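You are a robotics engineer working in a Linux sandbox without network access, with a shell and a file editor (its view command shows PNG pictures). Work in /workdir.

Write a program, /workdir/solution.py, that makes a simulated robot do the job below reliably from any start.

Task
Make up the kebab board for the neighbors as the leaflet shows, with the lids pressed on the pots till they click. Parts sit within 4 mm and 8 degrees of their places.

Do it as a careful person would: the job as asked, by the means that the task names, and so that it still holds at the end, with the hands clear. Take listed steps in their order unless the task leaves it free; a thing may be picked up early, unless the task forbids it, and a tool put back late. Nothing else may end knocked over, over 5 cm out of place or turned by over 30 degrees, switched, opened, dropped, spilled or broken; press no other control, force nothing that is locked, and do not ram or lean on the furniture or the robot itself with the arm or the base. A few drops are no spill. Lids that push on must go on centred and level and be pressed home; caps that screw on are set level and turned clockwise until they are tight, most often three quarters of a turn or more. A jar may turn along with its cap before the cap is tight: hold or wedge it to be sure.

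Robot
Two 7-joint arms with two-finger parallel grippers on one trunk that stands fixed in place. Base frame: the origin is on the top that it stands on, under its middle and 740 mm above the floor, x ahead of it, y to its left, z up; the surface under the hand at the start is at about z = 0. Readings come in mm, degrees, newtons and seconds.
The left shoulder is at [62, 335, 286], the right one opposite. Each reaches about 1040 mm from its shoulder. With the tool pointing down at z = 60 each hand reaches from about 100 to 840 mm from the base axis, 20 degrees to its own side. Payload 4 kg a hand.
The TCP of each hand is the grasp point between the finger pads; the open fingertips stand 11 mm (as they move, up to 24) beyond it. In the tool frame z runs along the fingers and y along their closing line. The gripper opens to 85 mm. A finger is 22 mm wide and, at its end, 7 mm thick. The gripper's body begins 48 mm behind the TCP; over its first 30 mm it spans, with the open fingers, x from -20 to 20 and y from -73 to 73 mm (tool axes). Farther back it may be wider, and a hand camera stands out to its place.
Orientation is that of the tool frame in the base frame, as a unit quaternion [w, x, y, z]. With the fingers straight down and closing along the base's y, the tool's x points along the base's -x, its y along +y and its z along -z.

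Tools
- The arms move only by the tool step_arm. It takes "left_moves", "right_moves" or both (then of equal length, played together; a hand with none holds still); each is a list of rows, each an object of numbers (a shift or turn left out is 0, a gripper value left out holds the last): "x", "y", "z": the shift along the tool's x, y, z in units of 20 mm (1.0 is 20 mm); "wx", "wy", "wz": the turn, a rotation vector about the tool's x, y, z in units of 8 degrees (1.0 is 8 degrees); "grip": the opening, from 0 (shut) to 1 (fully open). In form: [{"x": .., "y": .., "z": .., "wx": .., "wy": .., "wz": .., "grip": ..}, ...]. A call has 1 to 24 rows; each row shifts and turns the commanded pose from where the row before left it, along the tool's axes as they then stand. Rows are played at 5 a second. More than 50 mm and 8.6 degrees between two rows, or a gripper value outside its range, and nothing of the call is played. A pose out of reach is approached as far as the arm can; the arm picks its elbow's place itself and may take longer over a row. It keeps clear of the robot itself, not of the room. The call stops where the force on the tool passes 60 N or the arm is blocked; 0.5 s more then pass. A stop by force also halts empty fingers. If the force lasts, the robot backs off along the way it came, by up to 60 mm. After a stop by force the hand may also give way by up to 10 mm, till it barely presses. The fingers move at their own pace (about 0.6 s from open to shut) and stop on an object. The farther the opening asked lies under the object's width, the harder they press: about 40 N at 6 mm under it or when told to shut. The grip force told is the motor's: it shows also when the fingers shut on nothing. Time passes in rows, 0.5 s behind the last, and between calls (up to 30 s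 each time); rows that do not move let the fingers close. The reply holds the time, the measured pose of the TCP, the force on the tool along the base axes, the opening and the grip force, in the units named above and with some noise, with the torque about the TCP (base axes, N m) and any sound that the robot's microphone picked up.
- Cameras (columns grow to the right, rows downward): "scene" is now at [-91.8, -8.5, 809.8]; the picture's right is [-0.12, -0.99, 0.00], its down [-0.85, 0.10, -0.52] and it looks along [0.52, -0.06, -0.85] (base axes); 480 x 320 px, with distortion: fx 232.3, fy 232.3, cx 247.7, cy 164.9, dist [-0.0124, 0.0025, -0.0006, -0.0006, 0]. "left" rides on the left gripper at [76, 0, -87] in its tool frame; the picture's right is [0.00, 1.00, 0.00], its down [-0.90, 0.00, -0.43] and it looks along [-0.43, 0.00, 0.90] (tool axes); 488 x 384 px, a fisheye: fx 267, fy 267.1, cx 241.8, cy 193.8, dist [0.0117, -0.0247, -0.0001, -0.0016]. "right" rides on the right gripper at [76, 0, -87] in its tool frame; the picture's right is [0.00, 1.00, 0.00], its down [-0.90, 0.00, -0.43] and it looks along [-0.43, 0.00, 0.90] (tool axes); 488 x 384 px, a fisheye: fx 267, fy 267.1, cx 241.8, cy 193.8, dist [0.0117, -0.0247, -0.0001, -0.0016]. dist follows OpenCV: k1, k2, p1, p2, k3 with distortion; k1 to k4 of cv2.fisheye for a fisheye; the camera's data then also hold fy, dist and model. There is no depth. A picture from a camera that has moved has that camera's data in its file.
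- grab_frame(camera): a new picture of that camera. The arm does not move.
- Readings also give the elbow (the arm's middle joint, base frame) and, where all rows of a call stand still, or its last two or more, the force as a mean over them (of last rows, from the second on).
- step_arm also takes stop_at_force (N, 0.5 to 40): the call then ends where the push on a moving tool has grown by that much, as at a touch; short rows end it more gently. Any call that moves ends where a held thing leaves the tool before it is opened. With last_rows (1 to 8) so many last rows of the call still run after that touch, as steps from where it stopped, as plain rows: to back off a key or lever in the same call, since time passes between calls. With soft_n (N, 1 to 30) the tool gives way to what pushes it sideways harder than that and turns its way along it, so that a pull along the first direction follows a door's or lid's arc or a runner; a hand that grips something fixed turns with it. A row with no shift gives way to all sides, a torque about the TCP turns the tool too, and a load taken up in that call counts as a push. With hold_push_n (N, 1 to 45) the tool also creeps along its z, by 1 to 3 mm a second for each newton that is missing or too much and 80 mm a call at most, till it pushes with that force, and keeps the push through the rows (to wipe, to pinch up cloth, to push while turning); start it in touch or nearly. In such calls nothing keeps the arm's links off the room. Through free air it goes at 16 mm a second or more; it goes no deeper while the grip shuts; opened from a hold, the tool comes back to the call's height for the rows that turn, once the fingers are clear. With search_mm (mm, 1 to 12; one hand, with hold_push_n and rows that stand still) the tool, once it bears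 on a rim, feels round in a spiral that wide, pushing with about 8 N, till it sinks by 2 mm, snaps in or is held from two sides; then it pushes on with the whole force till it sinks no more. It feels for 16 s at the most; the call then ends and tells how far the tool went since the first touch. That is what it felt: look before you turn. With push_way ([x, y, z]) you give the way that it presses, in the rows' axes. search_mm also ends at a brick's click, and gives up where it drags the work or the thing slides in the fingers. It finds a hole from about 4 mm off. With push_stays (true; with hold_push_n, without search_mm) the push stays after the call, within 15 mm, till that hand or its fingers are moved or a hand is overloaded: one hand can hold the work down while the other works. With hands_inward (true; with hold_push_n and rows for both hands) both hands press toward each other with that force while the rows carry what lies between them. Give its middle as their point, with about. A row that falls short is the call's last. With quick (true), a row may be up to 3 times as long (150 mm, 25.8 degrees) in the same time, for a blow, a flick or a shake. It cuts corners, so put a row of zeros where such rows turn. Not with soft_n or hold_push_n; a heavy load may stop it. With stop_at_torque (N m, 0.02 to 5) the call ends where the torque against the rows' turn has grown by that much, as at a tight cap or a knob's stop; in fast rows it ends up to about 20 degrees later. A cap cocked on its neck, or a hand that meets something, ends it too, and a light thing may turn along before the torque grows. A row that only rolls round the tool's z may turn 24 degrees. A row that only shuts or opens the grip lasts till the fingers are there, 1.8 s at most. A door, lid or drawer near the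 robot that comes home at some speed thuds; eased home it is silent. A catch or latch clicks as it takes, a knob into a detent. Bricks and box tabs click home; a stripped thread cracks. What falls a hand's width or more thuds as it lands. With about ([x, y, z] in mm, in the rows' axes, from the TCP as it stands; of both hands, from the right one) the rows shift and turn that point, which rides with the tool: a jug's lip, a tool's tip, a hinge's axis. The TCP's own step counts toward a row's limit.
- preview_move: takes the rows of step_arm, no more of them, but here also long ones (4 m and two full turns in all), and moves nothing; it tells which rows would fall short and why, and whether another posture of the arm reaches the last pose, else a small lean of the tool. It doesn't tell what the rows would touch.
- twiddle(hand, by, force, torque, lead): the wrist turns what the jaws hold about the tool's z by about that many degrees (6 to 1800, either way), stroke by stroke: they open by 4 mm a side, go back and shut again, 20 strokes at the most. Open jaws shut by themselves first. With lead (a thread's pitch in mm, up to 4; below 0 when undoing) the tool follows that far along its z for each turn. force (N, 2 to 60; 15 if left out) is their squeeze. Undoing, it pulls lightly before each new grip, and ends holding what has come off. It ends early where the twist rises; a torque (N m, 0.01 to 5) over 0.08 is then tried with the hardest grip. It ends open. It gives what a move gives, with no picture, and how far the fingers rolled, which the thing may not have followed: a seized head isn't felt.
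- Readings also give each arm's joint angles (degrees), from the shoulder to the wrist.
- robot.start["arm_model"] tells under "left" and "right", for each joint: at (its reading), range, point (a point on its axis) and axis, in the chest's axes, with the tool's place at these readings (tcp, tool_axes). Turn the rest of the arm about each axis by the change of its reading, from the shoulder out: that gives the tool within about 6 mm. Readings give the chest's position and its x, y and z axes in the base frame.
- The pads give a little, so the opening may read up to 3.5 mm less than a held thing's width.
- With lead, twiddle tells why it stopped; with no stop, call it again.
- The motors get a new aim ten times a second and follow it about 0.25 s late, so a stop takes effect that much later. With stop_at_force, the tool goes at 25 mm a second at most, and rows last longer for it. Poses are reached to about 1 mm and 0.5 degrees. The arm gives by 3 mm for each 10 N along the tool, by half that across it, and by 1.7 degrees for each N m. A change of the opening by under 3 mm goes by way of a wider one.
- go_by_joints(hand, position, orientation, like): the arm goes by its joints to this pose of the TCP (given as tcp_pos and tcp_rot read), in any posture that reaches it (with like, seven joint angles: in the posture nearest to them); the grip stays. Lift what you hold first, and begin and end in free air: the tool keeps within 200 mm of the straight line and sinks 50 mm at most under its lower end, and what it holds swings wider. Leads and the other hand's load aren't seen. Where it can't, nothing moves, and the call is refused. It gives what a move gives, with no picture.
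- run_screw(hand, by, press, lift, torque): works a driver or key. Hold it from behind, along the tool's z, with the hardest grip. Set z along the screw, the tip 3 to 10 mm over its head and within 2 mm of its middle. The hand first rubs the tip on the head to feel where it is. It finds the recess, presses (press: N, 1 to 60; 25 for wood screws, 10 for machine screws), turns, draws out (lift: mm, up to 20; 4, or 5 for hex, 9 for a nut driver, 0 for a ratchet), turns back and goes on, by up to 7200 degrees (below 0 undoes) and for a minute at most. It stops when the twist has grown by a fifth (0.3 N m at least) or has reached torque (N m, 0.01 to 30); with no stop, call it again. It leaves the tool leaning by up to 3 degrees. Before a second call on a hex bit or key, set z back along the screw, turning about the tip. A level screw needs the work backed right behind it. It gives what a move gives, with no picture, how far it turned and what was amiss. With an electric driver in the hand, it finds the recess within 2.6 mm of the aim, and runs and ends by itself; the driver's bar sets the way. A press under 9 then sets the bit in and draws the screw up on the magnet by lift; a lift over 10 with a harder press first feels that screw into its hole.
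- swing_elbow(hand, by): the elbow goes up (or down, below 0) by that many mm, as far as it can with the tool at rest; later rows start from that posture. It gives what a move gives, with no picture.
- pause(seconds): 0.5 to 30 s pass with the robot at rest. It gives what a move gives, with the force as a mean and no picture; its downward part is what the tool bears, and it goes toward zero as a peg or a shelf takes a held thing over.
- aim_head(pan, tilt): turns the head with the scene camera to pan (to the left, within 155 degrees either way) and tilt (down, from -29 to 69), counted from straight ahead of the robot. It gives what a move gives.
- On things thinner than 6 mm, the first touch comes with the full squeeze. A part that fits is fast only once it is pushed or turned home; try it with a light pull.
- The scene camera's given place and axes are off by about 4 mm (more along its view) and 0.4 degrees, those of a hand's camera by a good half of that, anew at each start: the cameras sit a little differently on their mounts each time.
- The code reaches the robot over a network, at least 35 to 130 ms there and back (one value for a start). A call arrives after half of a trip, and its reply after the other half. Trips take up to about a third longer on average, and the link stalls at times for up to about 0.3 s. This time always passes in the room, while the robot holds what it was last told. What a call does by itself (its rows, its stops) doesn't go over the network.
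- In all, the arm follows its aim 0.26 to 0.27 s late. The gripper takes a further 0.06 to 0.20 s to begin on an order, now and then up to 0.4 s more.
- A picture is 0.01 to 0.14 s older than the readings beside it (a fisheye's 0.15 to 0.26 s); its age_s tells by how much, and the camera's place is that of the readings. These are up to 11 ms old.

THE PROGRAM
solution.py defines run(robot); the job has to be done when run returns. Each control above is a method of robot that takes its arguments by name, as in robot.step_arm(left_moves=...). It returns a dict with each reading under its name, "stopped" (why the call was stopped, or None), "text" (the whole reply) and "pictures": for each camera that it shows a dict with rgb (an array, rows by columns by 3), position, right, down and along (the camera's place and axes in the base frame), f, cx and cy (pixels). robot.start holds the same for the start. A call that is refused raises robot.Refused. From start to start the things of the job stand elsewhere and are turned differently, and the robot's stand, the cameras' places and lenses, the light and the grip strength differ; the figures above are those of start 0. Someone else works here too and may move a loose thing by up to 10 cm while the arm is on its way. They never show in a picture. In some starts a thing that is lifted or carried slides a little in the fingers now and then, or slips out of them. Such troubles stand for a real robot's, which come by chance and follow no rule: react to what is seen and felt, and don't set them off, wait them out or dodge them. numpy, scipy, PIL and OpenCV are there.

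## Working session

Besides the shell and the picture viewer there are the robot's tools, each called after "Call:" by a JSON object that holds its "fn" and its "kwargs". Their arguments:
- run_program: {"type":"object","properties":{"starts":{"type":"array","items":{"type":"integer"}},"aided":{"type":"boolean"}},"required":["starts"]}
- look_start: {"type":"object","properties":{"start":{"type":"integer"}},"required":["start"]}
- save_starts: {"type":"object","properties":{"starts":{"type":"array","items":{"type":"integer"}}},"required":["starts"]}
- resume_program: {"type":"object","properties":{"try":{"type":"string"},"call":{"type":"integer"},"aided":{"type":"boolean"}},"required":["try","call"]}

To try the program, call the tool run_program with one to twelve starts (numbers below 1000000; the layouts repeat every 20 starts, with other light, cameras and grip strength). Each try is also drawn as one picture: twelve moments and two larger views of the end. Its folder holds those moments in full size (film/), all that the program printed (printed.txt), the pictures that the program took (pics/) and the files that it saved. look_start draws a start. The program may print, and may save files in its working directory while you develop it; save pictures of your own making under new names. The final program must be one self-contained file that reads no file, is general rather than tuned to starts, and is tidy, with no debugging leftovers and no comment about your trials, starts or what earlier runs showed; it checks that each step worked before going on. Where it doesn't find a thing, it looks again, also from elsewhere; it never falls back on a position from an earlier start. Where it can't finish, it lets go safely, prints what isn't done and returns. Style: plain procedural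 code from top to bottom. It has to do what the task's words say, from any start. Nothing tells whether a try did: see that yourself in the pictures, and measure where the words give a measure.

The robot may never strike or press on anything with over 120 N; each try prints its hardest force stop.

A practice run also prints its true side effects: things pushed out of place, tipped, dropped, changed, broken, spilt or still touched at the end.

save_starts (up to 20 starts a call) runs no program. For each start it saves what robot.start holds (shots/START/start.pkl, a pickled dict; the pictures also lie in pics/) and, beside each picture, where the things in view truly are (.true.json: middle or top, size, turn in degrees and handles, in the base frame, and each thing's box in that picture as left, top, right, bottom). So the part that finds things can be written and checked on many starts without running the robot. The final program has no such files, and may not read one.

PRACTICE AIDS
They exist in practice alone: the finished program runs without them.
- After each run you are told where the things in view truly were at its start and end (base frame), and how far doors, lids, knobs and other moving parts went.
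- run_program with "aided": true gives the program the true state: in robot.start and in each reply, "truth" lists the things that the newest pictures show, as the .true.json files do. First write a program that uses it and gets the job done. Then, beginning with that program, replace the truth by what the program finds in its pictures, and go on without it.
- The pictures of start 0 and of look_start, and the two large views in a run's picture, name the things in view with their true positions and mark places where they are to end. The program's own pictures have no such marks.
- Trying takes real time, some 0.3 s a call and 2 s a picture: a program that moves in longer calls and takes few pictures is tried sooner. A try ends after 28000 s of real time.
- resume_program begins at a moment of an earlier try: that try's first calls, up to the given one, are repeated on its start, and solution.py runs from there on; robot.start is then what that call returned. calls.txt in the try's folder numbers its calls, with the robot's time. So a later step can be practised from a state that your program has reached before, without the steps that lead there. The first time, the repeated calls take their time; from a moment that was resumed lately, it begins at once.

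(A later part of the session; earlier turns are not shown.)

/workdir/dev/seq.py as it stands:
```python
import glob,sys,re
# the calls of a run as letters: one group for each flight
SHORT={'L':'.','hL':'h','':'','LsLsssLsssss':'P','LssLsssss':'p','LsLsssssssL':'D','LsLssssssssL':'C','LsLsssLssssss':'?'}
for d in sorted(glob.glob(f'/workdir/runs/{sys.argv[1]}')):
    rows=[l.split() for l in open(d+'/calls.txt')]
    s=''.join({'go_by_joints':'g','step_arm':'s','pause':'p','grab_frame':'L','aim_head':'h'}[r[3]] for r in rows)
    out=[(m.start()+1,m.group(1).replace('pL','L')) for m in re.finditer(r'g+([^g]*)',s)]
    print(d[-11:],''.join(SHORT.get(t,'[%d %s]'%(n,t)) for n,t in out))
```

Call:
{"fn": "run_program", "kwargs": {"starts": [72,73,74,75,76,77,78,79,80,81,82,83]}}

```text
start 72: the program ran to its end; ended at 914 s after 526 calls; force stops 0; side effects: none; picture: runs/028_start72/film.png
truly, at the start (base frame, mm): serving board middle [348.0, 79.0, 14.0], turned -93.0 degrees; skewer rest middle [511.0, 486.0, 31.0], turned -110.0 degrees; skewer rest middle [549.0, 473.0, 31.0], turned -110.0 degrees; lamb kebab middle [318.0, 571.0, 17.0], turned 170.0 degrees; lamb kebab middle [302.0, 505.0, 17.0], turned 1.0 degrees; lamb kebab middle [303.0, 452.0, 17.0], turned 2.0 degrees; lamb kebab middle [305.0, 399.0, 17.0], turned 4.0 degrees; rice pot middle [351.0, -288.0, 21.0], turned -70.0 degrees; toasted pita middle [536.0, -209.0, 47.0], turned -105.0 degrees; tzatziki pot middle [321.0, -399.0, 21.0], turned 39.0 degrees; toasted pita middle [510.0, -305.0, 47.0], turned -105.0 degrees; harissa pot middle [146.0, -231.0, 21.0], turned -129.0 degrees; toasted pita middle [483.0, -401.0, 47.0], turned -105.0 degrees; pot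 lid middle [170.0, -134.0, 5.0], turned 15.0 degrees; pot lid middle [216.0, -361.0, 5.0], turned -77.0 degrees; pot lid middle [252.0, -234.0, 5.0], turned 98.0 degrees
truly, at the end (base frame, mm): serving board middle [348.0, 79.0, 14.0], turned -93.0 degrees; skewer rest middle [278.0, 175.0, 39.0], turned 87.0 degrees; skewer rest middle [428.0, 167.0, 39.0], turned -93.0 degrees; lamb kebab middle [352.0, 146.0, 56.0], turned -3.0 degrees; lamb kebab middle [349.0, 96.0, 56.0], turned -3.0 degrees; lamb kebab middle [356.0, 196.0, 56.0], turned -3.0 degrees; lamb kebab middle [358.0, 246.0, 56.0], turned -3.0 degrees; rice pot middle [274.0, 23.0, 40.0], turned -132.0 degrees; toasted pita middle [268.0, -68.0, 47.0], turned 87.0 degrees; tzatziki pot middle [346.0, 20.0, 40.0], turned 0.0 degrees; toasted pita middle [340.0, -73.0, 47.0], turned -93.0 degrees; harissa pot middle [417.0, 14.0, 40.0], turned -71.0 degrees; toasted pita middle [413.0, -77.0, 47.0], turned -93.0 degrees; pot lid middle [346.0, 20.0, 59.0], turned 72.0 degrees; pot lid middle [417.0, 14.0, 59.0], turned -108.0 degrees; pot lid middle [274.0, 23.0, 59.0], turned 127.0 degrees
The kebab board is made up.

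start 73: the program ran to its end; ended at 965 s after 532 calls; force stops 0; side effects: none; picture: runs/028_start73/film.png
truly, at the start (base frame, mm): serving board middle [299.0, -33.0, 14.0], turned -91.0 degrees; skewer rest middle [569.0, 323.0, 31.0], turned -71.0 degrees; skewer rest middle [606.0, 336.0, 31.0], turned -71.0 degrees; lamb kebab middle [331.0, 474.0, 13.0], turned 169.0 degrees; lamb kebab middle [273.0, 366.0, 17.0], turned -13.0 degrees; lamb kebab middle [262.0, 314.0, 17.0], turned -12.0 degrees; lamb kebab middle [250.0, 263.0, 17.0], turned -11.0 degrees; rice pot middle [270.0, -534.0, 21.0], turned 146.0 degrees; toasted pita middle [472.0, -309.0, 47.0], turned -88.0 degrees; tzatziki pot middle [239.0, -396.0, 21.0], turned -68.0 degrees; toasted pita middle [476.0, -409.0, 47.0], turned -88.0 degrees; harissa pot middle [575.0, -319.0, 21.0], turned 117.0 degrees; toasted pita middle [480.0, -509.0, 47.0], turned -88.0 degrees; pot lid middle [344.0, -325.0, 5.0], turned -125.0 degrees; pot lid middle [365.0, -440.0, 5.0], turned -81.0 degrees; pot lid middle [223.0, -307.0, 5.0], turned 4.0 degrees
truly, at the end (base frame, mm): serving board middle [299.0, -33.0, 14.0], turned -91.0 degrees; skewer rest middle [375.0, 57.0, 39.0], turned -91.0 degrees; skewer rest middle [226.0, 59.0, 39.0], turned 89.0 degrees; lamb kebab middle [300.0, -17.0, 56.0], turned -1.0 degrees; lamb kebab middle [302.0, 133.0, 56.0], turned -1.0 degrees; lamb kebab middle [301.0, 83.0, 56.0], turned -1.0 degrees; lamb kebab middle [301.0, 33.0, 56.0], turned -1.0 degrees; rice pot middle [226.0, -91.0, 40.0], turned 149.0 degrees; toasted pita middle [225.0, -184.0, 47.0], turned 89.0 degrees; tzatziki pot middle [297.0, -94.0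, 40.0], turned -82.0 degrees; toasted pita middle [296.0, -186.0, 47.0], turned -91.0 degrees; harissa pot middle [370.0, -95.0, 40.0], turned -158.0 degrees; toasted pita middle [369.0, -186.0, 47.0], turned 89.0 degrees; pot lid middle [297.0, -94.0, 59.0], turned -21.0 degrees; pot lid middle [226.0, -91.0, 59.0], turned -7.0 degrees; pot lid middle [370.0, -95.0, 59.0], turned 40.0 degrees
The kebab board is made up.

start 74: the program ran to its end; ended at 970 s after 527 calls; force stops 0; side effects: none; picture: runs/028_start74/film.png
truly, at the start (base frame, mm): serving board middle [274.0, 35.0, 14.0], turned -87.0 degrees; skewer rest middle [472.0, 420.0, 31.0], turned -99.0 degrees; skewer rest middle [511.0, 414.0, 31.0], turned -99.0 degrees; lamb kebab middle [213.0, 501.0, 17.0], turned 9.0 degrees; lamb kebab middle [248.0, 431.0, 17.0], turned 3.0 degrees; lamb kebab middle [251.0, 378.0, 17.0], turned 5.0 degrees; lamb kebab middle [255.0, 325.0, 17.0], turned 6.0 degrees; rice pot middle [321.0, -488.0, 21.0], turned 24.0 degrees; toasted pita middle [429.0, -260.0, 47.0], turned -85.0 degrees; tzatziki pot middle [625.0, -380.0, 21.0], turned 101.0 degrees; toasted pita middle [437.0, -360.0, 47.0], turned -85.0 degrees; harissa pot middle [321.0, -225.0, 21.0], turned 65.0 degrees; toasted pita middle [445.0, -459.0, 47.0], turned -85.0 degrees; pot lid middle [196.0, -374.0, 5.0], turned 180.0 degrees; pot lid middle [293.0, -319.0, 5.0], turned -115.0 degrees; pot lid middle [65.0, -162.0, 5.0], turned 89.0 degrees
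truly, at the end (base frame, mm): serving board middle [274.0, 35.0, 14.0], turned -87.0 degrees; skewer rest middle [344.0, 130.0, 39.0], turned -87.0 degrees; skewer rest middle [193.0, 122.0, 39.0], turned -87.0 degrees; lamb kebab middle [266.0, 201.0, 56.0], turned 3.0 degrees; lamb kebab middle [273.0, 51.0, 56.0], turned 3.0 degrees; lamb kebab middle [270.0, 101.0, 56.0], turned 3.0 degrees; lamb kebab middle [268.0, 151.0, 56.0], turned 3.0 degrees; rice pot middle [206.0, -28.0, 40.0], turned -135.0 degrees; toasted pita middle [354.0, -113.0, 47.0], turned -87.0 degrees; tzatziki pot middle [276.0, -24.0, 40.0], turned 109.0 degrees; toasted pita middle [283.0, -117.0, 47.0], turned -87.0 degrees; harissa pot middle [350.0, -22.0, 40.0], turned 54.0 degrees; toasted pita middle [210.0, -121.0, 47.0], turned -86.0 degrees; pot lid middle [350.0, -22.0, 59.0], turned 145.0 degrees; pot lid middle [206.0, -28.0, 59.0], turned -124.0 degrees; pot lid middle [276.0, -24.0, 59.0], turned 126.0 degrees
The kebab board is made up.

start 75: the program ran to its end; ended at 931 s after 516 calls; force stops 0; side effects: none; picture: runs/028_start75/film.png
truly, at the start (base frame, mm): serving board middle [299.0, -231.0, 14.0], turned -91.0 degrees; skewer rest middle [526.0, 134.0, 31.0], turned -97.0 degrees; skewer rest middle [566.0, 129.0, 31.0], turned -97.0 degrees; lamb kebab middle [307.0, 295.0, 13.0], turned -176.0 degrees; lamb kebab middle [227.0, 144.0, 17.0], turned -2.0 degrees; lamb kebab middle [225.0, 91.0, 17.0], turned -1.0 degrees; lamb kebab middle [223.0, 38.0, 17.0], turned 1.0 degrees; rice pot middle [130.0, -666.0, 21.0], turned -157.0 degrees; toasted pita middle [466.0, -529.0, 47.0], turned -87.0 degrees; tzatziki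 pot middle [366.0, -719.0, 21.0], turned -83.0 degrees; toasted pita middle [470.0, -629.0, 47.0], turned -87.0 degrees; harissa pot middle [347.0, -597.0, 21.0], turned -76.0 degrees; toasted pita middle [475.0, -729.0, 47.0], turned -87.0 degrees; pot lid middle [127.0, -459.0, 5.0], turned 77.0 degrees; pot lid middle [589.0, -682.0, 5.0], turned 50.0 degrees; pot lid middle [377.0, -499.0, 5.0], turned 72.0 degrees
truly, at the end (base frame, mm): serving board middle [299.0, -231.0, 14.0], turned -91.0 degrees; skewer rest middle [375.0, -140.0, 39.0], turned -91.0 degrees; skewer rest middle [226.0, -137.0, 39.0], turned 89.0 degrees; lamb kebab middle [301.0, -63.0, 56.0], turned -1.0 degrees; lamb kebab middle [300.0, -163.0, 56.0], turned -1.0 degrees; lamb kebab middle [300.0, -113.0, 56.0], turned -1.0 degrees; lamb kebab middle [300.0, -213.0, 56.0], turned -1.0 degrees; rice pot middle [228.0, -289.0, 40.0], turned -16.0 degrees; toasted pita middle [370.0, -385.0, 47.0], turned -90.0 degrees; tzatziki pot middle [298.0, -291.0, 40.0], turned 6.0 degrees; toasted pita middle [297.0, -384.0, 47.0], turned -91.0 degrees; harissa pot middle [371.0, -291.0, 40.0], turned -46.0 degrees; toasted pita middle [225.0, -382.0, 47.0], turned 89.0 degrees; pot lid middle [371.0, -291.0, 59.0], turned 83.0 degrees; pot lid middle [298.0, -291.0, 59.0], turned 152.0 degrees; pot lid middle [228.0, -289.0, 59.0], turned -173.0 degrees
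The kebab board is made up.

start 76: the program ran to its end; ended at 920 s after 529 calls; force stops 0; side effects: none; picture: runs/028_start76/film.png
truly, at the start (base frame, mm): serving board middle [328.0, -115.0, 14.0], turned -84.0 degrees; skewer rest middle [450.0, 263.0, 31.0], turned -105.0 degrees; skewer rest middle [488.0, 253.0, 31.0], turned -105.0 degrees; lamb kebab middle [251.0, 348.0, 17.0], turned 3.0 degrees; lamb kebab middle [256.0, 295.0, 17.0], turned 5.0 degrees; lamb kebab middle [261.0, 242.0, 17.0], turned 6.0 degrees; lamb kebab middle [265.0, 190.0, 17.0], turned 7.0 degrees; rice pot middle [556.0, -430.0, 21.0], turned 4.0 degrees; toasted pita middle [481.0, -414.0, 47.0], turned -92.0 degrees; tzatziki pot middle [246.0, -563.0, 21.0], turned 117.0 degrees; toasted pita middle [478.0, -514.0, 47.0], turned -92.0 degrees; harissa pot middle [168.0, -386.0, 21.0], turned -86.0 degrees; toasted pita middle [474.0, -614.0, 47.0], turned -92.0 degrees; pot lid middle [366.0, -494.0, 5.0], turned -83.0 degrees; pot lid middle [140.0, -486.0, 5.0], turned 122.0 degrees; pot lid middle [318.0, -389.0, 5.0], turned -170.0 degrees
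truly, at the end (base frame, mm): serving board middle [328.0, -115.0, 14.0], turned -84.0 degrees; skewer rest middle [393.0, -15.0, 39.0], turned -84.0 degrees; skewer rest middle [244.0, -31.0, 39.0], turned -84.0 degrees; lamb kebab middle [312.0, 52.0, 56.0], turned 6.0 degrees; lamb kebab middle [317.0, 2.0, 56.0], turned 6.0 degrees; lamb kebab middle [324.0, -98.0, 56.0], turned 6.0 degrees; lamb kebab middle [320.0, -48.0, 56.0], turned 6.0 degrees; rice pot middle [262.0, -182.0, 40.0], turned -175.0 degrees; toasted pita middle [344.0, -267.0, 47.0], turned -84.0 degrees; tzatziki pot middle [333.0, -174.0, 40.0], turned 175.0 degrees; toasted pita middle [417.0, -259.0, 47.0], turned -84.0 degrees; harissa pot middle [407.0, -167.0, 40.0], turned -84.0 degrees; toasted pita middle [274.0, -273.0, 47.0], turned 96.0 degrees; pot lid middle [262.0, -182.0, 59.0], turned 19.0 degrees; pot lid middle [407.0, -167.0, 59.0], turned 133.0 degrees; pot lid middle [333.0, -174.0, 59.0], turned -139.0 degrees
The kebab board is made up.

start 77: the program ran to its end; ended at 918 s after 519 calls; force stops 0; side effects: none; picture: runs/028_start77/film.png
truly, at the start (base frame, mm): serving board middle [340.0, -20.0, 14.0], turned -90.0 degrees; skewer rest middle [504.0, 381.0, 31.0], turned -86.0 degrees; skewer rest middle [544.0, 384.0, 31.0], turned -86.0 degrees; lamb kebab middle [311.0, 483.0, 14.0], turned -15.0 degrees; lamb kebab middle [316.0, 367.0, 17.0], turned -12.0 degrees; lamb kebab middle [306.0, 315.0, 17.0], turned -11.0 degrees; lamb kebab middle [295.0, 263.0, 17.0], turned -9.0 degrees; rice pot middle [150.0, -442.0, 21.0], turned -13.0 degrees; toasted pita middle [541.0, -315.0, 47.0], turned -102.0 degrees;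 tzatziki pot middle [188.0, -536.0, 21.0], turned -156.0 degrees; toasted pita middle [520.0, -412.0, 47.0], turned -102.0 degrees; harissa pot middle [172.0, -203.0, 21.0], turned -26.0 degrees; toasted pita middle [500.0, -510.0, 47.0], turned -102.0 degrees; pot lid middle [388.0, -472.0, 5.0], turned -74.0 degrees; pot lid middle [328.0, -380.0, 5.0], turned 92.0 degrees; pot lid middle [335.0, -285.0, 5.0], turned -109.0 degrees
truly, at the end (base frame, mm): serving board middle [340.0, -20.0, 14.0], turned -90.0 degrees; skewer rest middle [265.0, 72.0, 39.0], turned -90.0 degrees; skewer rest middle [416.0, 72.0, 39.0], turned -90.0 degrees; lamb kebab middle [341.0, -3.0, 56.0], turned 0.0 degrees; lamb kebab middle [339.0, 47.0, 56.0], turned 0.0 degrees; lamb kebab middle [340.0, 97.0, 56.0], turned 0.0 degrees; lamb kebab middle [339.0, 147.0, 56.0], turned 0.0 degrees; rice pot middle [269.0, -81.0, 40.0], turned -46.0 degrees; toasted pita middle [413.0, -172.0, 47.0], turned -90.0 degrees; tzatziki pot middle [339.0, -80.0, 40.0], turned -144.0 degrees; toasted pita middle [268.0, -172.0, 47.0], turned -90.0 degrees; harissa pot middle [412.0, -79.0, 40.0], turned -1.0 degrees; toasted pita middle [341.0, -171.0, 47.0], turned 90.0 degrees; pot lid middle [412.0, -79.0, 59.0], turned 50.0 degrees; pot lid middle [339.0, -80.0, 59.0], turned 32.0 degrees; pot lid middle [269.0, -81.0, 59.0], turned -177.0 degrees
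The kebab board is made up.

start 78: the program ran to its end; ended at 997 s after 543 calls; force stops 0; side effects: none; picture: runs/028_start78/film.png
truly, at the start (base frame, mm): serving board middle [249.0, -73.0, 14.0], turned -85.0 degrees; skewer rest middle [447.0, 270.0, 31.0], turned -88.0 degrees; skewer rest middle [487.0, 271.0, 31.0], turned -88.0 degrees; lamb kebab middle [303.0, 425.0, 14.0], turned -162.0 degrees; lamb kebab middle [274.0, 304.0, 17.0], turned 1.0 degrees; lamb kebab middle [275.0, 251.0, 17.0], turned 2.0 degrees; lamb kebab middle [276.0, 198.0, 17.0], turned 3.0 degrees; rice pot middle [205.0, -461.0, 21.0], turned 131.0 degrees; toasted pita middle [388.0, -396.0, 47.0], turned -89.0 degrees; tzatziki pot middle [313.0, -339.0, 21.0], turned 167.0 degrees; toasted pita middle [389.0, -496.0, 47.0], turned -89.0 degrees; harissa pot middle [494.0, -384.0, 21.0], turned 106.0 degrees; toasted pita middle [391.0, -596.0, 47.0], turned -89.0 degrees; pot lid middle [114.0, -556.0, 5.0], turned 172.0 degrees; pot lid middle [535.0, -478.0, 5.0], turned -85.0 degrees; pot lid middle [188.0, -363.0, 5.0], turned -101.0 degrees
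truly, at the end (base frame, mm): serving board middle [249.0, -73.0, 14.0], turned -85.0 degrees; skewer rest middle [315.0, 26.0, 39.0], turned -84.0 degrees; skewer rest middle [166.0, 12.0, 39.0], turned -85.0 degrees; lamb kebab middle [233.0, 94.0, 56.0], turned 6.0 degrees; lamb kebab middle [237.0, 44.0, 56.0], turned 6.0 degrees; lamb kebab middle [243.0, -6.0, 56.0], turned 6.0 degrees; lamb kebab middle [248.0, -56.0, 56.0], turned 6.0 degrees; rice pot middle [184.0, -139.0, 40.0], turned 77.0 degrees; toasted pita middle [192.0, -231.0, 47.0], turned -84.0 degrees; tzatziki pot middle [254.0, -134.0, 40.0], turned -166.0 degrees; toasted pita middle [335.0, -217.0, 47.0], turned 96.0 degrees; harissa pot middle [325.0, -126.0, 40.0], turned 159.0 degrees; toasted pita middle [264.0, -225.0, 47.0], turned -84.0 degrees; pot lid middle [254.0, -134.0, 59.0], turned -118.0 degrees; pot lid middle [184.0, -139.0, 59.0], turned 58.0 degrees; pot lid middle [325.0, -126.0, 59.0], turned -126.0 degrees
The kebab board is made up.

start 79: the program ran to its end; ended at 968 s after 548 calls; force stops 0; side effects: none; picture: runs/028_start79/film.png
truly, at the start (base frame, mm): serving board middle [313.0, 80.0, 14.0], turned -83.0 degrees; skewer rest middle [572.0, 433.0, 31.0], turned -71.0 degrees; skewer rest middle [610.0, 446.0, 31.0], turned -71.0 degrees; lamb kebab middle [335.0, 512.0, 17.0], turned -2.0 degrees; lamb kebab middle [335.0, 459.0, 17.0], turned -1.0 degrees; lamb kebab middle [347.0, 578.0, 13.0], turned -175.0 degrees; lamb kebab middle [335.0, 353.0, 17.0], turned 2.0 degrees; rice pot middle [285.0, -202.0, 21.0], turned -87.0 degrees; toasted pita middle [473.0, -192.0, 47.0], turned -92.0 degrees; tzatziki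 pot middle [188.0, -453.0, 21.0], turned -162.0 degrees; toasted pita middle [469.0, -292.0, 47.0], turned -92.0 degrees; harissa pot middle [163.0, -225.0, 21.0], turned 18.0 degrees; toasted pita middle [465.0, -392.0, 47.0], turned -92.0 degrees; pot lid middle [577.0, -287.0, 5.0], turned 33.0 degrees; pot lid middle [386.0, -324.0, 5.0], turned 86.0 degrees; pot lid middle [76.0, -214.0, 5.0], turned 169.0 degrees
truly, at the end (base frame, mm): serving board middle [313.0, 80.0, 14.0], turned -83.0 degrees; skewer rest middle [375.0, 181.0, 39.0], turned -83.0 degrees; skewer rest middle [227.0, 162.0, 39.0], turned 97.0 degrees; lamb kebab middle [311.0, 97.0, 56.0], turned 7.0 degrees; lamb kebab middle [292.0, 246.0, 56.0], turned 7.0 degrees; lamb kebab middle [305.0, 147.0, 56.0], turned 7.0 degrees; lamb kebab middle [298.0, 196.0, 56.0], turned 7.0 degrees; rice pot middle [249.0, 10.0, 40.0], turned -143.0 degrees; toasted pita middle [260.0, -79.0, 47.0], turned 97.0 degrees; tzatziki pot middle [320.0, 20.0, 40.0], turned 156.0 degrees; toasted pita middle [332.0, -71.0, 47.0], turned -83.0 degrees; harissa pot middle [391.0, 31.0, 40.0], turned 40.0 degrees; toasted pita middle [404.0, -62.0, 47.0], turned -83.0 degrees; pot lid middle [391.0, 31.0, 59.0], turned 121.0 degrees; pot lid middle [249.0, 10.0, 59.0], turned 1.0 degrees; pot lid middle [320.0, 20.0, 59.0], turned -136.0 degrees
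The kebab board is made up.

start 80: the program ran to its end; ended at 957 s after 529 calls; force stops 0; side effects: none; picture: runs/028_start80/film.png
truly, at the start (base frame, mm): serving board middle [334.0, -17.0, 14.0], turned -90.0 degrees; skewer rest middle [509.0, 342.0, 31.0], turned -88.0 degrees; skewer rest middle [549.0, 343.0, 31.0], turned -88.0 degrees; lamb kebab middle [334.0, 445.0, 17.0], turned -18.0 degrees; lamb kebab middle [319.0, 394.0, 17.0], turned -17.0 degrees; lamb kebab middle [304.0, 343.0, 17.0], turned -15.0 degrees; lamb kebab middle [290.0, 293.0, 17.0], turned -14.0 degrees; rice pot middle [309.0, -379.0, 21.0], turned -59.0 degrees; toasted pita middle [443.0, -337.0, 47.0], turned -94.0 degrees; tzatziki pot middle [320.0, -265.0, 21.0], turned 80.0 degrees; toasted pita middle [436.0, -437.0, 47.0], turned -94.0 degrees; harissa pot middle [230.0, -536.0, 21.0], turned 30.0 degrees; toasted pita middle [429.0, -537.0, 47.0], turned -94.0 degrees; pot lid middle [604.0, -455.0, 5.0], turned 135.0 degrees; pot lid middle [628.0, -356.0, 5.0], turned -112.0 degrees; pot lid middle [166.0, -290.0, 5.0], turned 64.0 degrees
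truly, at the end (base frame, mm): serving board middle [334.0, -17.0, 14.0], turned -90.0 degrees; skewer rest middle [408.0, 75.0, 39.0], turned -89.0 degrees; skewer rest middle [258.0, 74.0, 39.0], turned -90.0 degrees; lamb kebab middle [334.0, 0.0, 56.0], turned 0.0 degrees; lamb kebab middle [334.0, 50.0, 56.0], turned 0.0 degrees; lamb kebab middle [333.0, 100.0, 56.0], turned 0.0 degrees; lamb kebab middle [333.0, 150.0, 56.0], turned 0.0 degrees; rice pot middle [264.0, -78.0, 40.0], turned -135.0 degrees; toasted pita middle [263.0, -170.0, 47.0], turned -90.0 degrees; tzatziki pot middle [335.0, -78.0, 40.0], turned 111.0 degrees; toasted pita middle [335.0, -169.0, 47.0], turned 90.0 degrees; harissa pot middle [405.0, -76.0, 40.0], turned 41.0 degrees; toasted pita middle [408.0, -169.0, 47.0], turned -90.0 degrees; pot lid middle [264.0, -78.0, 59.0], turned -115.0 degrees; pot lid middle [335.0, -78.0, 59.0], turned 9.0 degrees; pot lid middle [405.0, -76.0, 59.0], turned 67.0 degrees
The kebab board is made up.

start 81: the program ran to its end; ended at 953 s after 521 calls; force stops 0; side effects: none; picture: runs/028_start81/film.png
truly, at the start (base frame, mm): serving board middle [293.0, -230.0, 14.0], turned -91.0 degrees; skewer rest middle [492.0, 179.0, 31.0], turned -82.0 degrees; skewer rest middle [532.0, 185.0, 31.0], turned -82.0 degrees; lamb kebab middle [326.0, 208.0, 17.0], turned -4.0 degrees; lamb kebab middle [276.0, 288.0, 13.0], turned 14.0 degrees; lamb kebab middle [295.0, 86.0, 17.0], turned 7.0 degrees; lamb kebab middle [644.0, 157.0, 13.0], turned -104.0 degrees; rice pot middle [275.0, -623.0, 21.0], turned -90.0 degrees; toasted pita middle [451.0, -476.0, 47.0], turned -90.0 degrees; tzatziki pot middle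 [102.0, -650.0, 21.0], turned -59.0 degrees; toasted pita middle [450.0, -576.0, 47.0], turned -90.0 degrees; harissa pot middle [374.0, -574.0, 21.0], turned 93.0 degrees; toasted pita middle [450.0, -676.0, 47.0], turned -90.0 degrees; pot lid middle [603.0, -652.0, 5.0], turned 101.0 degrees; pot lid middle [309.0, -737.0, 5.0], turned 42.0 degrees; pot lid middle [644.0, -526.0, 5.0], turned 46.0 degrees
truly, at the end (base frame, mm): serving board middle [293.0, -230.0, 14.0], turned -91.0 degrees; skewer rest middle [371.0, -139.0, 39.0], turned -91.0 degrees; skewer rest middle [220.0, -136.0, 39.0], turned 89.0 degrees; lamb kebab middle [293.0, -212.0, 56.0], turned -1.0 degrees; lamb kebab middle [297.0, -113.0, 56.0], turned -1.0 degrees; lamb kebab middle [295.0, -163.0, 56.0], turned -1.0 degrees; lamb kebab middle [297.0, -63.0, 56.0], turned -1.0 degrees; rice pot middle [221.0, -288.0, 40.0], turned 18.0 degrees; toasted pita middle [290.0, -382.0, 47.0], turned -91.0 degrees; tzatziki pot middle [292.0, -289.0, 40.0], turned -23.0 degrees; toasted pita middle [362.0, -384.0, 47.0], turned -92.0 degrees; harissa pot middle [365.0, -291.0, 40.0], turned 116.0 degrees; toasted pita middle [218.0, -380.0, 47.0], turned 89.0 degrees; pot lid middle [292.0, -289.0, 59.0], turned -124.0 degrees; pot lid middle [221.0, -288.0, 59.0], turned 158.0 degrees; pot lid middle [365.0, -291.0, 59.0], turned 157.0 degrees
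The kebab board is made up.

start 82: the program ran to its end; ended at 927 s after 529 calls; force stops 0; side effects: none; picture: runs/028_start82/film.png
truly, at the start (base frame, mm): serving board middle [307.0, 180.0, 14.0], turned -90.0 degrees; skewer rest middle [441.0, 550.0, 31.0], turned -98.0 degrees; skewer rest middle [480.0, 545.0, 31.0], turned -98.0 degrees; lamb kebab middle [235.0, 599.0, 17.0], turned 0.0 degrees; lamb kebab middle [621.0, 512.0, 13.0], turned -88.0 degrees; lamb kebab middle [199.0, 519.0, 17.0], turned -172.0 degrees; lamb kebab middle [240.0, 440.0, 17.0], turned 4.0 degrees; rice pot middle [124.0, -25.0, 21.0], turned 43.0 degrees; toasted pita middle [486.0, -109.0, 47.0], turned -92.0 degrees; tzatziki pot middle [189.0, -132.0, 21.0], turned -98.0 degrees; toasted pita middle [482.0, -209.0, 47.0], turned -92.0 degrees; harissa pot middle [366.0, -262.0, 21.0], turned 133.0 degrees; toasted pita middle [479.0, -309.0, 47.0], turned -92.0 degrees; pot lid middle [650.0, -107.0, 5.0], turned -6.0 degrees; pot lid middle [207.0, -237.0, 5.0], turned 143.0 degrees; pot lid middle [345.0, -121.0, 5.0], turned -75.0 degrees
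truly, at the end (base frame, mm): serving board middle [307.0, 180.0, 14.0], turned -90.0 degrees; skewer rest middle [233.0, 273.0, 39.0], turned -90.0 degrees; skewer rest middle [382.0, 272.0, 39.0], turned -90.0 degrees; lamb kebab middle [306.0, 197.0, 56.0], turned 0.0 degrees; lamb kebab middle [307.0, 297.0, 56.0], turned 0.0 degrees; lamb kebab middle [309.0, 347.0, 56.0], turned 0.0 degrees; lamb kebab middle [308.0, 247.0, 56.0], turned 0.0 degrees; rice pot middle [234.0, 121.0, 40.0], turned 34.0 degrees; toasted pita middle [378.0, 27.0, 47.0], turned -90.0 degrees; tzatziki pot middle [307.0, 119.0, 40.0], turned -55.0 degrees; toasted pita middle [305.0, 27.0, 47.0], turned -90.0 degrees; harissa pot middle [378.0, 120.0, 40.0], turned -162.0 degrees; toasted pita middle [234.0, 29.0, 47.0], turned 90.0 degrees; pot lid middle [378.0, 120.0, 59.0], turned 34.0 degrees; pot lid middle [234.0, 121.0, 59.0], turned 104.0 degrees; pot lid middle [307.0, 119.0, 59.0], turned -50.0 degrees
The kebab board is made up.

start 83: the program ran to its end; ended at 959 s after 556 calls; force stops 0; side effects: none; picture: runs/028_start83/film.png
truly, at the start (base frame, mm): serving board middle [293.0, 47.0, 14.0], turned -90.0 degrees; skewer rest middle [529.0, 376.0, 31.0], turned -53.0 degrees; skewer rest middle [561.0, 401.0, 31.0], turned -53.0 degrees; lamb kebab middle [277.0, 485.0, 17.0], turned -8.0 degrees; lamb kebab middle [271.0, 432.0, 17.0], turned -7.0 degrees; lamb kebab middle [265.0, 379.0, 17.0], turned -5.0 degrees; lamb kebab middle [260.0, 327.0, 17.0], turned -4.0 degrees; rice pot middle [306.0, -342.0, 21.0], turned -178.0 degrees; toasted pita middle [393.0, -227.0, 47.0], turned -87.0 degrees; tzatziki pot middle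 [207.0, -308.0, 21.0], turned -117.0 degrees; toasted pita middle [399.0, -327.0, 47.0], turned -87.0 degrees; harissa pot middle [99.0, -436.0, 21.0], turned 164.0 degrees; toasted pita middle [405.0, -427.0, 47.0], turned -87.0 degrees; pot lid middle [580.0, -287.0, 5.0], turned -90.0 degrees; pot lid middle [222.0, -410.0, 5.0], turned -116.0 degrees; pot lid middle [307.0, -208.0, 5.0], turned 166.0 degrees
truly, at the end (base frame, mm): serving board middle [293.0, 47.0, 14.0], turned -90.0 degrees; skewer rest middle [369.0, 139.0, 39.0], turned -90.0 degrees; skewer rest middle [218.0, 140.0, 39.0], turned 90.0 degrees; lamb kebab middle [292.0, 65.0, 56.0], turned 0.0 degrees; lamb kebab middle [294.0, 115.0, 56.0], turned 0.0 degrees; lamb kebab middle [294.0, 165.0, 56.0], turned 0.0 degrees; lamb kebab middle [296.0, 214.0, 56.0], turned 0.0 degrees; rice pot middle [220.0, -12.0, 40.0], turned 113.0 degrees; toasted pita middle [221.0, -104.0, 47.0], turned -90.0 degrees; tzatziki pot middle [291.0, -13.0, 40.0], turned -76.0 degrees; toasted pita middle [293.0, -105.0, 47.0], turned -90.0 degrees; harissa pot middle [365.0, -13.0, 40.0], turned 173.0 degrees; toasted pita middle [363.0, -105.0, 47.0], turned 90.0 degrees; pot lid middle [291.0, -13.0, 59.0], turned 44.0 degrees; pot lid middle [365.0, -13.0, 59.0], turned -111.0 degrees; pot lid middle [220.0, -12.0, 59.0], turned 155.0 degrees
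The kebab board is made up.
```

```bash
cd /workdir && cat > dev/ends028.txt <<'EOF'
72:348 79 14 -93;278 175 39 87;428 167 39 -93;352 146 56 -3;349 96 56 -3;356 196 56 -3;358 246 56 -3;274 23 40 0;268 -68 47 87;346 20 40 0;340 -73 47 -93;417 14 40 0;413 -77 47 -93;346 20 59 0;417 14 59 0;274 23 59 0
73:299 -33 14 -91;375 57 39 -91;226 59 39 89;300 -17 56 -1;302 133 56 -1;301 83 56 -1;301 33 56 -1;226 -91 40 0;225 -184 47 89;297 -94 40 0;296 -186 47 -91;370 -95 40 0;369 -186 47 89;297 -94 59 0;226 -91 59 0;370 -95 59 0
74:274 35 14 -87;344 130 39 -87;193 122 39 -87;266 201 56 3;273 51 56 3;270 101 56 3;268 151 56 3;206 -28 40 0;354 -113 47 -87;276 -24 40 0;283 -117 47 -87;350 -22 40 0;210 -121 47 -86;350 -22 59 0;206 -28 59 0;276 -24 59 0
75:299 -231 14 -91;375 -140 39 -91;226 -137 39 89;301 -63 56 -1;300 -163 56 -1;300 -113 56 -1;300 -213 56 -1;228 -289 40 0;370 -385 47 -90;298 -291 40 0;297 -384 47 -91;371 -291 40 0;225 -382 47 89;371 -291 59 0;298 -291 59 0;228 -289 59 0
76:328 -115 14 -84;393 -15 39 -84;244 -31 39 -84;312 52 56 6;317 2 56 6;324 -98 56 6;320 -48 56 6;262 -182 40 0;344 -267 47 -84;333 -174 40 0;417 -259 47 -84;407 -167 40 0;274 -273 47 96;262 -182 59 0;407 -167 59 0;333 -174 59 0
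77:340 -20 14 -90;265 72 39 -90;416 72 39 -90;341 -3 56 0;339 47 56 0;340 97 56 0;339 147 56 0;269 -81 40 0;413 -172 47 -90;339 -80 40 0;268 -172 47 -90;412 -79 40 0;341 -171 47 90;412 -79 59 0;339 -80 59 0;269 -81 59 0
78:249 -73 14 -85;315 26 39 -84;166 12 39 -85;233 94 56 6;237 44 56 6;243 -6 56 6;248 -56 56 6;184 -139 40 0;192 -231 47 -84;254 -134 40 0;335 -217 47 96;325 -126 40 0;264 -225 47 -84;254 -134 59 0;184 -139 59 0;325 -126 59 0
79:313 80 14 -83;375 181 39 -83;227 162 39 97;311 97 56 7;292 246 56 7;305 147 56 7;298 196 56 7;249 10 40 0;260 -79 47 97;320 20 40 0;332 -71 47 -83;391 31 40 0;404 -62 47 -83;391 31 59 0;249 10 59 0;320 20 59 0
80:334 -17 14 -90;408 75 39 -89;258 74 39 -90;334 0 56 0;334 50 56 0;333 100 56 0;333 150 56 0;264 -78 40 0;263 -170 47 -90;335 -78 40 0;335 -169 47 90;405 -76 40 0;408 -169 47 -90;264 -78 59 0;335 -78 59 0;405 -76 59 0
81:293 -230 14 -91;371 -139 39 -91;220 -136 39 89;293 -212 56 -1;297 -113 56 -1;295 -163 56 -1;297 -63 56 -1;221 -288 40 0;290 -382 47 -91;292 -289 40 0;362 -384 47 -92;365 -291 40 0;218 -380 47 89;292 -289 59 0;221 -288 59 0;365 -291 59 0
82:307 180 14 -90;233 273 39 -90;382 272 39 -90;306 197 56 0;307 297 56 0;309 347 56 0;308 247 56 0;234 121 40 0;378 27 47 -90;307 119 40 0;305 27 47 -90;378 120 40 0;234 29 47 90;378 120 59 0;234 121 59 0;307 119 59 0
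83:293 47 14 -90;369 139 39 -90;218 140 39 90;292 65 56 0;294 115 56 0;294 165 56 0;296 214 56 0;220 -12 40 0;221 -104 47 -90;291 -13 40 0;293 -105 47 -90;365 -13 40 0;363 -105 47 90;291 -13 59 0;365 -13 59 0;220 -12 59 0
EOF
python3 dev/ends.py dev/ends028.txt; python3 dev/seq.py '028_*'; for d in runs/028_*; do echo $d; cat $d/printed.txt; done
```

```text
72 worst 1.9 mm (kebab) range over yaw rounding 1.6-2.9 worst angle 0.0
73 worst 1.4 mm (tzatziki) range over yaw rounding 1.4-2.3 worst angle 0.0
74 worst 1.6 mm (rest) range over yaw rounding 1.5-2.6 worst angle 1.0
75 worst 2.2 mm (rice) range over yaw rounding 2.0-3.0 worst angle 1.0
76 worst 2.2 mm (kebab) range over yaw rounding 2.2-3.1 worst angle 0.0
77 worst 1.6 mm (pita) range over yaw rounding 1.3-2.6 worst angle 0.0
78 worst 1.9 mm (kebab) range over yaw rounding 1.4-3.1 worst angle 1.0
79 worst 1.9 mm (lid) range over yaw rounding 1.7-2.5 worst angle 0.0
80 worst 2.2 mm (rice) range over yaw rounding 1.6-3.4 worst angle 1.0
81 worst 2.0 mm (kebab) range over yaw rounding 1.5-3.0 worst angle 1.0
82 worst 2.2 mm (pita) range over yaw rounding 1.1-3.5 worst angle 0.0
83 worst 3.0 mm (kebab) range over yaw rounding 1.5-4.5 worst angle 0.0
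028_start72 h..........[40 sLs][45 sLs]...PDPDpDpDpDpDpDpD[289 sLssLssssss]DpCpC[374 sLssLssssss]CP[422 sLsLsssssssL]P[455 sLsLsssssssL]P[488 sLsLsssssssL]......
028_start73 h..........[43 sLs]...[60 sLsLsssLsssss]D[94 sLsLsssLssssss]DpDpDpDpDpDpD[293 sLssLssssss]DpCpC[380 sLssLssssss]CP[431 sLsLsssssssL]P[464 sLsLsssssssL]P[497 sLsLsssssssL]......
028_start74 h........[34 sLs].[43 sLs]....PDPDpDpDpDpDpD[262 LssLssssss]DpDpCpC[378 sLssLssssss]CP[424 sLsLsssssssL]P[458 sLsLsssssssL]P[491 sLsLsssssssL]......
028_start75 h..............PD?D.pDpDpDpDpDpDpDpC[341 sLssLssssss]CpCP[417 sLsLsssssssL]P[449 sLsLsssssssL]P[482 sLsLsssssssL]......
028_start76 h...........[43 sLs]..PDP[104 LsLsssss]DpDpDpDpD[238 LssLssssss]DpD[295 sLssLssssss]DpCpCpCP[428 sLsLsssssssL]P[461 sLsLsssssssL]P[494 sLsLsssssssL]......
028_start77 h...........[44 sLs].PDPDpDpDpDpD[226 sLssLssssss]DpD[284 sLssLssssss]DpCpCpCP[418 sLsLsssssssL]P[451 sLsLsssssssL]P[484 sLsLsssssssL]......
028_start78 h........[36 sLs]..[47 sLs].PDP[106 LsLsssss]DpDpDpDpD[242 sLssLssssss]DpD[299 LssLssssss]D[330 sLssLssssss]CpC[392 sLssLssssss]CP[442 sLsLsssssssL]P[475 sLsLsssssssL]P[508 sLsLsssssssL]......
028_start79 h..........[39 sLs][44 sLs]..PD[90 sLsLsssLssssss]DpDpDpDpDpD[259 sLssLssssss]D[288 sLssLsss][299 sLs][305 sLs].pDpC[369 LssLssssss]CpCP[445 sLsLsssssssL]P[478 sLsLsssssssL]P[511 sLsLsssssssL]......
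028_start80 h...........[44 sLs]...PDPDpDpDpDpDpDpDpD[315 sLssLssssss]C[347 sLssLssssss]C[379 LssLssssss]CP[428 sLsLsssssssL]P[461 sLsLsssssssL]P[494 sLsLsssssssL]......
028_start81 h..............PDPDpDpDpD[197 sLssLssssss]DpDpDpDpC[342 sLssLsssss]C[373 sLssLssssss]CP[421 sLsLsssssssL]P[454 sLsLsssssssL]P[487 sLsLsssssssL]......
028_start82 h...............PDPDpDpD[177 sLssLssssss]DpDpDpDpDpCpC[374 sLssLssssss]CP[422 sLsLsssssssL]P[455 sLsLsssssssL]P[490 sLsLsssssssL][507 sLs].....
028_start83 h........[34 sLs].....PD[87 sLsLsssLssssss][105 LsLsssss][117 LsLsssss][128 LsLsssss]DpDpDpDpDpD[289 sLssLssssss]DpDpC[376 sLssLssssss]CpCP[454 sLsLsssssssL]P[487 sLsLsssssssL]P[520 sLsLsssssssL]......
runs/028_start72
The kebab board is made up.
runs/028_start73
The kebab board is made up.
runs/028_start74
The kebab board is made up.
runs/028_start75
The kebab board is made up.
runs/028_start76
The kebab board is made up.
runs/028_start77
The kebab board is made up.
runs/028_start78
The kebab board is made up.
runs/028_start79
The kebab board is made up.
runs/028_start80
The kebab board is made up.
runs/028_start81
The kebab board is made up.
runs/028_start82
The kebab board is made up.
runs/028_start83
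The kebab board is made up.
```

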